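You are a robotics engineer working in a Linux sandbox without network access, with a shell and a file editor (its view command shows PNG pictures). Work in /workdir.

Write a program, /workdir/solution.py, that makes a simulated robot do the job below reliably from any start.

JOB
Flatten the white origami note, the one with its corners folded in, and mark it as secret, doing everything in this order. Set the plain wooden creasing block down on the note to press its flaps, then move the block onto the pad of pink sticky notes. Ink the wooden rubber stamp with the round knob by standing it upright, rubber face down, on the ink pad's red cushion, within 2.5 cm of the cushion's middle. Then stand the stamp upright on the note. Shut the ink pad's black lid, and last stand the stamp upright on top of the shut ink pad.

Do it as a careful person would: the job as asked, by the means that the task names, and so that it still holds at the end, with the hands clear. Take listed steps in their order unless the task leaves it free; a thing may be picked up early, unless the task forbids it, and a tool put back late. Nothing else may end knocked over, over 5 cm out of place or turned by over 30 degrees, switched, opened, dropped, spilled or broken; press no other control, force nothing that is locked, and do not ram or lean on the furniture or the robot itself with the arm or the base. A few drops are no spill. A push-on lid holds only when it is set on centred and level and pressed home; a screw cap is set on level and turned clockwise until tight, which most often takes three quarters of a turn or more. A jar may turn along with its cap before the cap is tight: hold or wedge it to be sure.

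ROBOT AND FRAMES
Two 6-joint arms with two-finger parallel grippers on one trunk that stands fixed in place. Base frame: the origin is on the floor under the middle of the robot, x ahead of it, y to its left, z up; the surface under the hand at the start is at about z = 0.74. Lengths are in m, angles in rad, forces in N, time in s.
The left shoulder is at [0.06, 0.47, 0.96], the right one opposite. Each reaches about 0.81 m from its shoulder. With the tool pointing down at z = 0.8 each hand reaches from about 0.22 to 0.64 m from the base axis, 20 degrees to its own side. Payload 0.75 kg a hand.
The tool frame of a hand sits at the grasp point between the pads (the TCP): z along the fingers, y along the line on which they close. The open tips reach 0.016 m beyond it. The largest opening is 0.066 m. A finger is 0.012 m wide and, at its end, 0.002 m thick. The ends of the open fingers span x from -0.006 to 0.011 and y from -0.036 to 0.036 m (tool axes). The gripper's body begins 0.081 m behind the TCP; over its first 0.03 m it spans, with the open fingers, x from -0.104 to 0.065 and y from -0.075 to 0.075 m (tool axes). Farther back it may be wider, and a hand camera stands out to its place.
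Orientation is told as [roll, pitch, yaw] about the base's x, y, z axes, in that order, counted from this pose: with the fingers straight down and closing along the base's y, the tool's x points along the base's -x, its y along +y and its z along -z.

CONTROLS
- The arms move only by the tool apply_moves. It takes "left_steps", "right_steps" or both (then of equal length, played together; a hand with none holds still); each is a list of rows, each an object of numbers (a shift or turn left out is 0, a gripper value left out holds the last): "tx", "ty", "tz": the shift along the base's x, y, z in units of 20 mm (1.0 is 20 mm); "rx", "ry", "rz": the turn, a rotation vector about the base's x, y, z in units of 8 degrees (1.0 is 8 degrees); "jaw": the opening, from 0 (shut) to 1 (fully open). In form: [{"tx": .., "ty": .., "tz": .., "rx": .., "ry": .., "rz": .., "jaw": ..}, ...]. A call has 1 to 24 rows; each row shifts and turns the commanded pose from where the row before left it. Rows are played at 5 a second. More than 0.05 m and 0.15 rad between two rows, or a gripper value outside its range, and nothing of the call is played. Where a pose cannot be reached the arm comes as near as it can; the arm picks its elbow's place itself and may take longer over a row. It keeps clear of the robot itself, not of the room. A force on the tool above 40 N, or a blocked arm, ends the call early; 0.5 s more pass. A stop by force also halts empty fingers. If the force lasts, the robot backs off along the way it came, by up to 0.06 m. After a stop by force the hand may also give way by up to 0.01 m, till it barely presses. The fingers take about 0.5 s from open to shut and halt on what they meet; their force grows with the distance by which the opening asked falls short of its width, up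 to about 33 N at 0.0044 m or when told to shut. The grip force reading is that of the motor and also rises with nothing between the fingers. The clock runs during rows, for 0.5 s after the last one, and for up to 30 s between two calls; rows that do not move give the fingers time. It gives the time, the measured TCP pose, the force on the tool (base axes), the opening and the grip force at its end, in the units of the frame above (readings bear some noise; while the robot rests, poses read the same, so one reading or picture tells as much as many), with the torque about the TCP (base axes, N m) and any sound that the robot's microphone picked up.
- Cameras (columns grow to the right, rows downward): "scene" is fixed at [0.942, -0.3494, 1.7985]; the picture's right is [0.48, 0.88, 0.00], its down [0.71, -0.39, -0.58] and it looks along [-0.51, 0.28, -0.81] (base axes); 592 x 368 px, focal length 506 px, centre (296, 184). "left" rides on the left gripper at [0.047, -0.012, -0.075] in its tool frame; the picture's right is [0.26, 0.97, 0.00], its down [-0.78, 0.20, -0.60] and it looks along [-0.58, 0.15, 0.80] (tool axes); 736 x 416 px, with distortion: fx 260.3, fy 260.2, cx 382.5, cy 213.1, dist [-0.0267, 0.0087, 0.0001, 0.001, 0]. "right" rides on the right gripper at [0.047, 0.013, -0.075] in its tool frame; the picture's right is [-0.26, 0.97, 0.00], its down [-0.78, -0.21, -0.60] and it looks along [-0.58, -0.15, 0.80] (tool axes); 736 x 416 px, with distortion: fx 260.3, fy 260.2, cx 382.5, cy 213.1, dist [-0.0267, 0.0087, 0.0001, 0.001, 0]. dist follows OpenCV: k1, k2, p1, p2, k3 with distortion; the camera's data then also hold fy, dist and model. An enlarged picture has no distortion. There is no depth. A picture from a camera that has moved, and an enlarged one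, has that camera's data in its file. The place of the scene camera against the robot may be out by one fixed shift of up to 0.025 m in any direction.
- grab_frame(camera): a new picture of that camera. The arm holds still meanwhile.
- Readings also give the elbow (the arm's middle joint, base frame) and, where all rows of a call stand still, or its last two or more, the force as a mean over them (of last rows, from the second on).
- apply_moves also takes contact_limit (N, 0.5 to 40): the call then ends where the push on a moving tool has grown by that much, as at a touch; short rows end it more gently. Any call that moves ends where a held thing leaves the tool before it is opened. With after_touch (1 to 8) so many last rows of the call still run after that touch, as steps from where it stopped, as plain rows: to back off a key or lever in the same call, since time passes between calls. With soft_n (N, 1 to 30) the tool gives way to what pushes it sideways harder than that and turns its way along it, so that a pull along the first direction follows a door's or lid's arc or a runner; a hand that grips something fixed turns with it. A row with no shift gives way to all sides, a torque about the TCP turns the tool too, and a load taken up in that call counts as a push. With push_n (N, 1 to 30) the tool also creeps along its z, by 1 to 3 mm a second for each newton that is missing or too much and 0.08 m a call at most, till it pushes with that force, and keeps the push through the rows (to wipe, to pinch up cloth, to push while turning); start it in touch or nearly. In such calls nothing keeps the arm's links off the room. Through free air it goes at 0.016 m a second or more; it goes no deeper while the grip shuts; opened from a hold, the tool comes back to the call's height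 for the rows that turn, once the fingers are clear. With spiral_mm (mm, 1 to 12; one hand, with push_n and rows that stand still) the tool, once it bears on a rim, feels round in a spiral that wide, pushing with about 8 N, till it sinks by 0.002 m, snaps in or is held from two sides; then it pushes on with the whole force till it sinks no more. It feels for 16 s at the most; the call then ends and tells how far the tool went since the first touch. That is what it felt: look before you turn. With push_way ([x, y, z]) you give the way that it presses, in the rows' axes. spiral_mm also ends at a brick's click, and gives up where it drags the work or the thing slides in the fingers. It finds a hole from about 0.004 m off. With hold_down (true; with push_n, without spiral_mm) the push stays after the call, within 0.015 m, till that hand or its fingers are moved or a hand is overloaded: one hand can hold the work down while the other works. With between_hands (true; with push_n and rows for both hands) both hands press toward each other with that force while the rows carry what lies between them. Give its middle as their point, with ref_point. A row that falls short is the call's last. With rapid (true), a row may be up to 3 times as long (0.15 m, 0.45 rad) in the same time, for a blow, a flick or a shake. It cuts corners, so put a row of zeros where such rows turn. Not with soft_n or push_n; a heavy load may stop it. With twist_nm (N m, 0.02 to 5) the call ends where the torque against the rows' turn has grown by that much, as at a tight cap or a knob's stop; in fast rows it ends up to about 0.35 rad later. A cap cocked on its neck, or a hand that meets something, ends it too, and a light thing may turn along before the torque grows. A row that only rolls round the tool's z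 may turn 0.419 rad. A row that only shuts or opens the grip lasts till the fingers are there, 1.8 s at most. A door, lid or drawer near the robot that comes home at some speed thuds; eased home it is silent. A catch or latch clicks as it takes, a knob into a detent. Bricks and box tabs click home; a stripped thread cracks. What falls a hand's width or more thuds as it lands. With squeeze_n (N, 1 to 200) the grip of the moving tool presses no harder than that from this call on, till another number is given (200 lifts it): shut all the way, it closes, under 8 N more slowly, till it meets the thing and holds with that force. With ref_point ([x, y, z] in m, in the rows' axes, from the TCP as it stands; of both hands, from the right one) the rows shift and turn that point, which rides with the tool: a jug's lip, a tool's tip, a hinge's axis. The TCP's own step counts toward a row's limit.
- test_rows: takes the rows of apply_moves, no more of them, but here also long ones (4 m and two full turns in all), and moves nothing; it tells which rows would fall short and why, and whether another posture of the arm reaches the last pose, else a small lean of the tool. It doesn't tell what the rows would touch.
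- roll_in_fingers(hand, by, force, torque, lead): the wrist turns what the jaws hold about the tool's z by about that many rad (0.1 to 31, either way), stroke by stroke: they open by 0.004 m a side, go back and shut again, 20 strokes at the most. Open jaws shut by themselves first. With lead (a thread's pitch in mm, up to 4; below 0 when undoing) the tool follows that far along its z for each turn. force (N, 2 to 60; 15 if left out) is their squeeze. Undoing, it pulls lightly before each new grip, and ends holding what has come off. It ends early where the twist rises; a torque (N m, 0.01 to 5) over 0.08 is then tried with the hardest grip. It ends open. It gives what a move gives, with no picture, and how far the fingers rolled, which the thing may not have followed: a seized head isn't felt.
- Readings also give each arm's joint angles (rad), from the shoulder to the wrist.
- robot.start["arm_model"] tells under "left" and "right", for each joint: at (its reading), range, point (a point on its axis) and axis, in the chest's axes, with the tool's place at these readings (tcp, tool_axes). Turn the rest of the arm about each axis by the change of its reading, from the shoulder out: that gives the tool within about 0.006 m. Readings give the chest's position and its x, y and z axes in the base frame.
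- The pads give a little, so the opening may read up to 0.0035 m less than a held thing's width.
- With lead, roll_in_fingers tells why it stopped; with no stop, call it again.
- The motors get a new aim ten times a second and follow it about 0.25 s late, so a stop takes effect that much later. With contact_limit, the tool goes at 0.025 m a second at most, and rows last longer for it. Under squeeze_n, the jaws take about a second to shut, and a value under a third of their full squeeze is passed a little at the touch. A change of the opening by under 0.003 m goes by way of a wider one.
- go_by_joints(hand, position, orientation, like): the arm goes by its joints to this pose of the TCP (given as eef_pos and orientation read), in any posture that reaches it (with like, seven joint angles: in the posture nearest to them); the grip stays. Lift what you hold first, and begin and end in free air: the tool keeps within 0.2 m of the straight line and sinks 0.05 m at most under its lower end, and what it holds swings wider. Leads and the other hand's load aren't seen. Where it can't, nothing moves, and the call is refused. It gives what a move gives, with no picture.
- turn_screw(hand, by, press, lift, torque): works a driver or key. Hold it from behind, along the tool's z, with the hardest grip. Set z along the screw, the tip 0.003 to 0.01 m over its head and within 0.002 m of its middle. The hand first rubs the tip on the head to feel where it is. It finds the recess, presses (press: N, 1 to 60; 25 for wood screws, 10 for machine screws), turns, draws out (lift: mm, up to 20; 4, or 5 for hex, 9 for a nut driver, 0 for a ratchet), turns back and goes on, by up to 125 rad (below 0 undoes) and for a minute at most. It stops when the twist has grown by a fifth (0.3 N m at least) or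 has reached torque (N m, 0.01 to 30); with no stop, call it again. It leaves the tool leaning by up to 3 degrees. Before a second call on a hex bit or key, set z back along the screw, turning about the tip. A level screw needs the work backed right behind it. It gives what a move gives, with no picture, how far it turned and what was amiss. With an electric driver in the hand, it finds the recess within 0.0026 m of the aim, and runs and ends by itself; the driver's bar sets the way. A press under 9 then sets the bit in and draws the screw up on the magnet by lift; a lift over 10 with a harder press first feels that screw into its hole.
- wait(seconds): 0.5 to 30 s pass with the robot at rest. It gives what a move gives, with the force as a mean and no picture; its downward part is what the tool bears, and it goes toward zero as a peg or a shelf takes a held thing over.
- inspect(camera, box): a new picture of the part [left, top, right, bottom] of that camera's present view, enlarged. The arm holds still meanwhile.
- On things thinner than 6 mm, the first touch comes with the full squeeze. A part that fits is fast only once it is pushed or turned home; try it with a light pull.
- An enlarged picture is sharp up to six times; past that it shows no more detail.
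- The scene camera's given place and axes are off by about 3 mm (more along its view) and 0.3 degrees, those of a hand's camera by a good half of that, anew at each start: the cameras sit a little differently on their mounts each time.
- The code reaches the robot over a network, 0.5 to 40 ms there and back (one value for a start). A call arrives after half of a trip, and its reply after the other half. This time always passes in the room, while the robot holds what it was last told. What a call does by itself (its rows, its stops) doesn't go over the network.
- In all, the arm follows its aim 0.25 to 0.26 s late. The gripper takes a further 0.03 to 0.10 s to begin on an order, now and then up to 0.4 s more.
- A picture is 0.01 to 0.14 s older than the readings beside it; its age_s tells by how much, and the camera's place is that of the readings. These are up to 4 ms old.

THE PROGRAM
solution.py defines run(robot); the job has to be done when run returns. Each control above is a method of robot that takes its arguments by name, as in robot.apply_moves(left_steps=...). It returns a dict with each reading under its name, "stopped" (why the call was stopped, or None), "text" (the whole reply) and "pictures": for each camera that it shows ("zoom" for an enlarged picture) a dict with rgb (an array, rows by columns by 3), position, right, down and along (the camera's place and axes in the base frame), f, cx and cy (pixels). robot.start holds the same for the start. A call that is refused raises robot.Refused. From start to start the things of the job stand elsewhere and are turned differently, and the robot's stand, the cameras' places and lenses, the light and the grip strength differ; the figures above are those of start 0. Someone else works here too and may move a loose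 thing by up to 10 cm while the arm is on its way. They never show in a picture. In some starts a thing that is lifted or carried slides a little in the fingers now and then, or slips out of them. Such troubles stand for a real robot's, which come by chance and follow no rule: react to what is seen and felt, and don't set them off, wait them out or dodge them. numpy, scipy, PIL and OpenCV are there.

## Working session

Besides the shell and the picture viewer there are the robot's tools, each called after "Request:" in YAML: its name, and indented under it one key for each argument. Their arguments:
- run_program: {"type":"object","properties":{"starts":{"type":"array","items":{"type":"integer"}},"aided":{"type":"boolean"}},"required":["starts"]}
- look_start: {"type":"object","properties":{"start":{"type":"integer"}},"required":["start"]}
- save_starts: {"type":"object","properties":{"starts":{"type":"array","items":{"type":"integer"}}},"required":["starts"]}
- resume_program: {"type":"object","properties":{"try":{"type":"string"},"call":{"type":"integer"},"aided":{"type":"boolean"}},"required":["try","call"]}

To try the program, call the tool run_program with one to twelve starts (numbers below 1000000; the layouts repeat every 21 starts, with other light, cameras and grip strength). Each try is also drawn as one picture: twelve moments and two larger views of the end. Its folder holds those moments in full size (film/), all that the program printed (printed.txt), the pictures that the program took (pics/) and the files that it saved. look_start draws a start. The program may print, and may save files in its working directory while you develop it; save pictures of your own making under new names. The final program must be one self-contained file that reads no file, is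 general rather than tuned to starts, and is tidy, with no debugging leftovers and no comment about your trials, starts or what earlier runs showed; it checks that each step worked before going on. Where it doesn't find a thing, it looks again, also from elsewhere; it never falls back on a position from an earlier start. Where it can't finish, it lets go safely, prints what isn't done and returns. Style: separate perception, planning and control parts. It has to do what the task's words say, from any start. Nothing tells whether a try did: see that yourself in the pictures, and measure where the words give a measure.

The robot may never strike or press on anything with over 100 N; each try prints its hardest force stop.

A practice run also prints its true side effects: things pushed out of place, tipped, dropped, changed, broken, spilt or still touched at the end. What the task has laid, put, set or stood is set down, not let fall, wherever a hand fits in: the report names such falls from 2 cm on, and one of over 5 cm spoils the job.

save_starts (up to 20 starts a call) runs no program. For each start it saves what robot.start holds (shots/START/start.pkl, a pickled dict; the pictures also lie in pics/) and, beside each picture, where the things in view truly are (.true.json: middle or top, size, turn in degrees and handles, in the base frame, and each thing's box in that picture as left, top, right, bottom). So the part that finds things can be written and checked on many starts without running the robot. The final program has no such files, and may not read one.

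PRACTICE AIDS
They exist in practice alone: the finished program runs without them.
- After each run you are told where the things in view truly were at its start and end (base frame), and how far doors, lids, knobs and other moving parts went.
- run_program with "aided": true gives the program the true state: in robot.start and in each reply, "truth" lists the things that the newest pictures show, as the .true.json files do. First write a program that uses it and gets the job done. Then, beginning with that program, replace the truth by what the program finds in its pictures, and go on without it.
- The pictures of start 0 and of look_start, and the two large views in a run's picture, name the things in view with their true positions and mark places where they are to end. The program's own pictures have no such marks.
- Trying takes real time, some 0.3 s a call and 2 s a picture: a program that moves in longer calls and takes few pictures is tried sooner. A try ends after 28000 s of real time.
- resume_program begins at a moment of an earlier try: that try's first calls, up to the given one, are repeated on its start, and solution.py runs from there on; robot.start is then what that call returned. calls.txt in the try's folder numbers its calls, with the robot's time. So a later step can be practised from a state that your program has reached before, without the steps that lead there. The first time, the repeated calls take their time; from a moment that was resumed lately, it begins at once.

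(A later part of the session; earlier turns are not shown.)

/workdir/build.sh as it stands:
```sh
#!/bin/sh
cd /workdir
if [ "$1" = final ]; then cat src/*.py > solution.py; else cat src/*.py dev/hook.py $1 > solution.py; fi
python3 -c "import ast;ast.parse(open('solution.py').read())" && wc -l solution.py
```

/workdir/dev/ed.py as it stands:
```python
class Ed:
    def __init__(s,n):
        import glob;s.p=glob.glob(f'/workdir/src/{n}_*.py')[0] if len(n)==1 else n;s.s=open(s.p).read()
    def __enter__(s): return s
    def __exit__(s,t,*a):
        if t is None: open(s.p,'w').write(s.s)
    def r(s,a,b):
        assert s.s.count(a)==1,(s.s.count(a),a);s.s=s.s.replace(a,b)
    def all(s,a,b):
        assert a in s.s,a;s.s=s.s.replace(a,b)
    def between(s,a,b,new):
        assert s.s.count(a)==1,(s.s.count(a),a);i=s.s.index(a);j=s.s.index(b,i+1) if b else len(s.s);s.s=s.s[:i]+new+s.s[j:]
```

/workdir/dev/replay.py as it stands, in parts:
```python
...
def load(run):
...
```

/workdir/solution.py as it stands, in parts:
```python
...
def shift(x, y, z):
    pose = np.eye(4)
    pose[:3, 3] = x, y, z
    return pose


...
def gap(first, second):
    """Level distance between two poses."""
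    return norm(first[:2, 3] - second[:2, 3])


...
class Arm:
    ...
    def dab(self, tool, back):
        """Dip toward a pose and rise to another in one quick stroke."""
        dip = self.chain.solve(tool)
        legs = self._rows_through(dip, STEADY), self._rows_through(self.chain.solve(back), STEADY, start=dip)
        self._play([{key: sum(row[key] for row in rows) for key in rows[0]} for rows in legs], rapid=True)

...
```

```bash
cd /workdir && grep -n "DAB_DEPTHS" src/*.py && awk 'length>120 {print FILENAME": "FNR}' src/*.py; grep -n "def imprint" src/e_job.py; grep -n "note_drift" src/*.py
```

```text
src/e_job.py:11:DAB_DEPTHS = np.arange(0.04, 0.12, 0.015)  # as shares of the soft, lagging arm's reach: a quick dab's aim below the paper
src/e_job.py:260:        for depth in DAB_DEPTHS:
src/e_job.py: 11
257:    def imprint(self, goal):
src/e_job.py:32:        self.load, self.note_drift, self.plans_tried = None, np.zeros(3), []
src/e_job.py:103:        if self.world.note_colour != "inked" and norm(self.note_drift) < MOST_DRIFT:
src/e_job.py:261:            if self.world.note_colour == "inked" or norm(self.note_drift) > MOST_DRIFT:
src/e_job.py:265:            reach, (x, y, _) = gap(tool, shift(*load.arm.chain.shoulder)), -self.note_drift
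src/e_job.py:272:            self.note_drift += after[:3, 3] - before[:3, 3]
```

```bash
cd /workdir && cat src/e_job.py
```

```text
# ======================================================================================
# The job
# ======================================================================================

ATTEMPTS = 8
HELD_OPENING = {STAMP: (0.018, 0.034), BLOCK: (0.017, 0.039)}
SQUEEZE = {STAMP: 200, BLOCK: 12}  # N; the block tapers, so a hard grip would force it out of the fingers
PAPER_GAP = {BLOCK: 0.002, STAMP: -0.002}  # at which things are let go: the note slides from under a hand that presses
DAB_DEPTHS = np.arange(0.04, 0.12, 0.015)  # as shares of the soft, lagging arm's reach: a quick dab's aim below the paper
MOST_DRIFT = 0.03  # by which dabbing may shift the note
PLACING_TOLERANCE = {NOTE: 0.045, STICKY: 0.022, PAD: 0.019}


@dataclass
class Load:
    """A thing in a hand, with the tool's pose in its frame and the pose that it was taken from."""
    arm: Arm
    name: str
    grasp: np.ndarray
    origin: np.ndarray


class Job:
    def __init__(self, robot):
        self.world, self.rig = World(), Rig(robot)
        self.arms = self.rig.arms
        self.eyes, self.planner = Eyes(self.rig, self.world), Planner(self.world, self.arms)
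        eye = self.rig.shoot("scene").view.eye
        self.parking = {side: self.planner.parking(side, eye) for side in self.arms}
        self.load, self.note_drift, self.plans_tried = None, np.zeros(3), []
        self.block_in_doubt = False

    def steps(self):
        return [("find the things on the desk", self.survey),
                ("set the block on the note", partial(self.put, BLOCK, NOTE)),
                ("move the block on to the sticky notes", partial(self.put, BLOCK, STICKY)),
                ("ink the stamp", partial(self.put, STAMP, PAD)),
                ("stand the stamp on the note", self.mark_note),
                ("shut the ink pad", self.shut_lid),
                ("stand the stamp on the shut ink pad", partial(self.put, STAMP, PAD, inked=True)),
                ("check that all has stayed in place", self.check_result)]

    def persist(self, step):
        """Carry out a step, starting it afresh after each setback."""
        self.plans_tried = []
        for _ in range(ATTEMPTS):
            try:
                self.free_hands()
                return step()
            except Setback as setback:
                print(f"Trying again, as {setback}.")
        raise Impossible("too many attempts went wrong")

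    # Steps

    def survey(self):
        """Find the things, and from them the errors of the arms' joints and of the scene camera."""
        self.park()
        self.world.poses.clear()
        scene = self.rig.shoot("scene")
        proofs = [proof for name in THINGS if (proof := self.eyes.seek(scene, name, upright=True))]
        if len(proofs) < 2:
            raise Setback("the scene camera shows too few of the things")
        middle = np.mean([pose[:3, 3] for pose in self.world.poses.values()], axis=0)
        shots = [self.rig.shoot(side) for side in self.tour(middle)]
        agreement = self.rig.calibration.fit([scene] + proofs + shots, self.world)
        if min(agreement.values()) < 0.55:
            raise Setback("the cameras do not agree on where the things are")
        self.park()
        self.eyes.cross_check([scene] + shots + [self.rig.shoot(side) for side in self.arms])
        for name in THINGS:
            if name not in self.world.poses:
                self.find(name)

    def put(self, name, target, inked=False):
        """Set a thing down on a target and let go. An inked stamp is left on the desk on its way only if it must be."""
        for _ in range(6):
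            if self.plans_tried:
                self.park()
            for thing in self.eyes.review():
                if thing in (name, target):
                    self.find(thing)
            if name == BLOCK and (self.block_in_doubt or overturned(name, self.world.poses[name])):
                self.examine_block()
            plan = self.planner.transfer(name, target, inked, self.eyes.bare_desk, self.plans_tried[1:])
            self.plans_tried.append(plan)
            arm = self.arms[plan.side]
            self.pick(arm, name, plan.grasp)
            was_overturned = overturned(name, self.load.origin)
            self.set_down(self.bring(target, plan.stopover))
            self.rig.call("wait", seconds=1)
            self.find(name, arm)
            if plan.stopover is None and (was_overturned or not overturned(name, self.world.poses[name])):
                self.find(target, arm)
                if self.rests_on(name, target):
                    return
        raise Setback(f"the {name} does not rest on the {target}")

    def mark_note(self):
        self.put(STAMP, NOTE, inked=True)
        if self.world.note_colour != "inked" and norm(self.note_drift) < MOST_DRIFT:
            self.put(STAMP, PAD)
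            self.put(STAMP, NOTE, inked=True)
        if self.world.note_colour != "inked":
            print("Not done: the stamp stands on the note, but no ink shows on the paper.")

    def shut_lid(self):
        self.eyes.review()
        self.eyes.read_lid()
        side = self.push_lid() if self.world.lid_angle > 0 else None
        if not self.eyes.read_lid(side):
            self.park()
            if not self.eyes.read_lid():
                self.find(PAD)
        if self.world.lid_angle > 0:
            raise Setback("the lid is still open")

    def push_lid(self):
        """Push the lid over from behind till it bears the fingers; gives the side of the arm that did it."""
        side, stroke = self.planner.lid_stroke()
        arm, expected = self.arms[side], self.world.poses[PAD]
        self.travel(arm, at_height(stroke[0], TRAVEL_HEIGHT))
        self.find(PAD, arm)
        if differ(self.world.poses[PAD], expected, 0.012, 8 * DEG):
            raise Setback(f"the {PAD} has moved")
        stroke = self.world.poses[PAD] @ inv(expected) @ stroke
        arm.set_opening(0.002, rows=2)
        arm.reach(at_height(stroke[0], TRAVEL_HEIGHT), tolerance=0.004)
        arm.reach(stroke[0], STEADY, tolerance=0.004)
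        arm.follow(arm.chain.solve(stroke[1:-1]), GENTLE)
        arm.lower_till_borne(stroke[-1])
        self.world.lid_angle = 0.0
        self.free_hands()
        return side

    def check_result(self):
        self.park()
        for name, target in ((BLOCK, STICKY), (STAMP, PAD)):
            self.find(name)
            self.find(target)
            if not self.rests_on(name, target):
                self.put(name, target, inked=name == STAMP)
        if lean(self.world.poses[BLOCK]) > 25 * DEG:
            print("Not done: the block has tipped over and could not be set upright again.")

    def rests_on(self, name, target):
        pose = self.world.poses[name]
        centred = gap(pose, self.world.poses[target]) < PLACING_TOLERANCE[target]
        return centred and (name == BLOCK or lean(pose) < 10 * DEG)

    # Looking

    def tour(self, point):
        """Take the hands' cameras to several places from which they see a point; yields the side at each."""
        for side, arm in self.arms.items():
            for tool in self.planner.lookouts(side, point):
                self.travel(arm, tool)
                yield side

    def find(self, name, arm=None):
        """Locate a thing; if need be with the arms out of the way, or else with them over the desk."""
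        if self.eyes.locate(name, arm and arm.side):
            return
        self.park()
        last_place = self.world.poses[name][:3, 3] if name in self.world.poses else work_grid(0.1, DESK_Z).mean((0, 1))
        if not self.eyes.locate(name) and not any(self.eyes.locate(name, side) for side in self.tour(last_place)):
            raise Impossible(f"no camera shows the {name}")

    def examine_block(self):
        """See from all sides how the block lies, as in a single view one face may pass for another."""
        views = [self.eyes.close_up(side, BLOCK) for side in self.tour(self.world.poses[BLOCK][:3, 3])]
        self.park()
        self.block_in_doubt = not self.eyes.read_block_side(views + [self.eyes.close_up("scene", BLOCK)])

    # Moving and handling

    def travel(self, arm, tool):
        self.park(but=arm)
        route = self.planner.route(arm.side, tool, self.load and self.load.name)
        arm.follow(route, STEADY if self.load else BRISK)

    def park(self, but=None):
        for side, arm in self.arms.items():
            if arm is not but and differ(arm.tool, self.parking[side], 0.05, 20 * DEG):
                arm.follow(self.planner.route(side, self.parking[side]), BRISK)

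    def pick(self, arm, name, grasp):
        """Come down on a thing, looking at it on the way, grip it and lift it."""
        expected, hold = self.world.poses[name], squared(name, grasp)
        self.travel(arm, at_height(expected @ grasp @ shift(0, 0, -0.03), TRAVEL_HEIGHT))
        for rise in (0.035, 0):
            self.find(name, arm)
            if differ(self.world.poses[name], expected, 0.025, 25 * DEG):
                raise Setback(f"the {name} has moved")
            tool = self.world.poses[name] @ grasp
            if gap(arm.tool, tool) > 0.05:
                self.travel(arm, at_height(tool, TRAVEL_HEIGHT))
            if not rise:
                arm.set_opening(clear_opening(name, expected) if np.allclose(hold, grasp) else FULL_OPENING, rows=1)
                arm.reach(shift(0, 0, max(arm.tool[Z, 3] - tool[Z, 3], 0.03)) @ tool, tolerance=0.006)
            arm.reach(shift(0, 0, rise) @ tool, STEADY if rise else GENTLE, tolerance=0.005)
        self.eyes.confirm(self.eyes.view(arm.side), name, NEAR_HAND)
        origin = self.world.poses[name]
        if differ(origin @ grasp, tool, 0.015, 25 * DEG):
            raise Setback(f"the {name} has moved")
        arm.reach(origin @ grasp)
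        arm.set_opening(min(HELD_OPENING[name][1], arm.opening - 0.008), rows=3)
        self.load = Load(arm, name, hold, origin @ grasp @ inv(hold))
        arm.grip_rising(SQUEEZE[name])
        lifted = hover_over(name, origin, grasp)
        arm.move(at_height(lifted, KNOB_HEIGHT + CARRY_HEIGHT) if name == STAMP else lifted)

    def check_grip(self):
        narrowest, widest = HELD_OPENING[self.load.name]
        if not narrowest < self.load.arm.opening < widest:
            raise Setback(f"the {self.load.name} is not held properly")

    def inspect_load(self):
        load = self.load
        self.check_grip()
        load.grasp = self.eyes.in_hand(load.arm.side, load.name, load.arm.tool, load.grasp)
        self.world.poses[load.name] = load.arm.tool @ inv(load.grasp)

    def bring(self, target, stopover):
        """Carry the load till it hangs over its goal, whatever has shifted meanwhile; gives that goal."""
        load, side = self.load, self.load.arm.side
        self.inspect_load()
        for _ in range(5):
            if stopover is None:
                goals = goals_on(self.world, load.name, target)
            else:
                goals = stopover[None], np.zeros(1)
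            goal = self.planner.goal(side, load.name, load.grasp, goals)
            if goal is None:
                raise Setback(f"this grip does not reach the {target}")
            aim, expected = hover_over(load.name, goal, load.grasp), self.world.poses[target]
            self.travel(load.arm, aim)
            self.inspect_load()
            if stopover is None:
                if not self.eyes.locate(target, side) and self.eyes.glimpse(target, side) < -0.25:
                    raise Setback(f"the {target} cannot be seen")
                goal = self.world.poses[target] @ inv(expected) @ goal
            if not differ(hover_over(load.name, goal, load.grasp), aim, 0.01, 8 * DEG):
                return goal
        raise Setback(f"the {load.name} does not come to rest over the {target}")

    def set_down(self, goal):
        load = self.load
        load.arm.reach(hover_over(load.name, goal, load.grasp), tolerance=0.005)
        if load.name == STAMP and self.world.support(goal[:3, 3])[0] == NOTE:
            goal = self.imprint(goal)
        self.release(goal)
        self.free_hands()

    def imprint(self, goal):
        """Dab the stamp on the note, a little deeper each time, till the ink shows; gives the pose to leave it in."""
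        load = self.load
        for depth in DAB_DEPTHS:
            if self.world.note_colour == "inked" or norm(self.note_drift) > MOST_DRIFT:
                break
            before, tool = self.world.settled(NOTE), goal @ load.grasp
            load.arm.reach(shift(0, 0, 0.012) @ tool, tolerance=0.004)
            reach, (x, y, _) = gap(tool, shift(*load.arm.chain.shoulder)), -self.note_drift
            load.arm.dab(shift(x / 2, y / 2, -depth * reach) @ tool, shift(x, y, 0.02) @ tool)
            self.inspect_load()
            self.eyes.locate(NOTE, load.arm.side)
            after = self.world.settled(NOTE)
            if gap(after, before) > 0.04:
                raise Setback(f"the {NOTE} has moved")
            self.note_drift += after[:3, 3] - before[:3, 3]
            goal = after @ inv(before) @ goal
        return goal

    def release(self, pose):
        """Lower the load to a resting pose and let go of it."""
        load, opening = self.load, clear_opening(self.load.name, pose)
        if self.world.support(pose[:3, 3])[0] == NOTE:
            load.arm.let_go_at(shift(0, 0, PAPER_GAP[load.name]) @ pose @ load.grasp, opening)
        else:
            load.arm.lower_till_borne(pose @ load.grasp)
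            load.arm.set_opening(opening)
        self.world.poses[load.name], self.load = pose, None

    def below_hand(self):
        """The pose in which the load comes to rest straight below the hand."""
        self.world.poses[self.load.name] = self.load.arm.tool @ inv(self.load.grasp)
        return self.world.settled(self.load.name)

    def put_back(self):
        """Return the load to where it was taken from; if that has failed before, set it down where it is."""
        load = self.load
        pose, load.origin = self.below_hand() if load.origin is None else load.origin, None
        if gap(load.arm.tool, pose @ load.grasp) > 0.02:
            self.travel(load.arm, hover_over(load.name, pose, load.grasp))
        self.release(pose)

    def free_hands(self):
        """Put back what is still held, open the hands and raise them clear of the things."""
        if self.load and self.load.arm.holds_something():
            self.put_back()
        for arm in self.arms.values():
            if arm.tool[Z, 3] < DESK_Z + TRAVEL_HEIGHT - 0.02:
                arm.follow(arm.chain.solve(np.linspace(arm.tool, at_height(arm.tool, TRAVEL_HEIGHT), 4)), STEADY)
        lost = self.load
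        if lost:
            self.world.poses[lost.name], self.load = self.below_hand(), None
        for arm in self.arms.values():
            if arm.opening < FULL_OPENING - 0.004:
                arm.set_opening(FULL_OPENING, rows=2)
        if lost:
            self.block_in_doubt |= lost.name == BLOCK
            self.find(lost.name, lost.arm)


def run(robot):
    job = Job(robot)
    remaining = job.steps()
    try:
        while remaining:
            job.persist(remaining[0][1])
            remaining.pop(0)
    except Impossible as reason:
        print(f"Stopped, as {reason}. Not done: {'; '.join(title for title, _ in remaining)}.")
    try:
        job.persist(job.park)
    except Impossible:
        print("Not done: move the hands clear.")
```

```bash
cd /workdir && python3 - <<'EOF'
import sys
sys.path.insert(0,'dev')
from ed import Ed
with Ed('e') as e:
    e.r('''DAB_DEPTHS = np.arange(0.04, 0.12, 0.015)  # as shares of the soft, lagging arm's reach: a quick dab's aim below the paper
''','''DAB_DEPTHS = np.arange(0.04, 0.12, 0.015)  # a quick dab's aim below the paper, as shares of the soft arm's reach
''')
    e.r('''        """Dab the stamp on the note, a little deeper each time, till the ink shows; gives the pose to leave it in."""
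''','''        """Dab the stamp on the note, a little deeper each time, till the ink shows; gives the pose to leave it in.

        Each dab is slanted so as to draw the note back to where it lay.
        """
''')
    e.r('''            reach, (x, y, _) = gap(tool, shift(*load.arm.chain.shoulder)), -self.note_drift
            load.arm.dab(shift(x / 2, y / 2, -depth * reach) @ tool, shift(x, y, 0.02) @ tool)
''','''            reach = gap(tool, shift(*load.arm.chain.shoulder))
            back = -self.note_drift[:2]
            load.arm.dab(shift(*back / 2, -depth * reach) @ tool, shift(*back, 0.02) @ tool)
''')
EOF
./build.sh final; awk 'length>120' solution.py; wc -l solution.py; python3 -m pyflakes solution.py 2>&1 | head; python3 -c "import ast;ast.parse(open('solution.py').read())"; diff solution.py dev/final_040.py; cp solution.py dev/final_042.py; rm -rf dev/src_042; cp -r src dev/src_042
```

```text
1921 solution.py
1921 solution.py
python3.13: No module named pyflakes
1599c1599
< DAB_DEPTHS = np.arange(0.04, 0.12, 0.015)  # a quick dab's aim below the paper, as shares of the soft arm's reach
---
> DAB_DEPTHS = np.arange(0.016, 0.06, 0.006)  # by which the soft, lagging arm aims below the paper in a quick dab
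1846,1849c1846
<         """Dab the stamp on the note, a little deeper each time, till the ink shows; gives the pose to leave it in.
< 
<         Each dab is slanted so as to draw the note back to where it lay.
<         """
---
>         """Dab the stamp on the note, a little deeper each time, till the ink shows; gives the pose to leave it in."""
1856,1858c1853
<             reach = gap(tool, shift(*load.arm.chain.shoulder))
<             back = -self.note_drift[:2]
<             load.arm.dab(shift(*back / 2, -depth * reach) @ tool, shift(*back, 0.02) @ tool)
---
>             load.arm.dab(shift(0, 0, -depth) @ tool, shift(0, 0, 0.02) @ tool)
```

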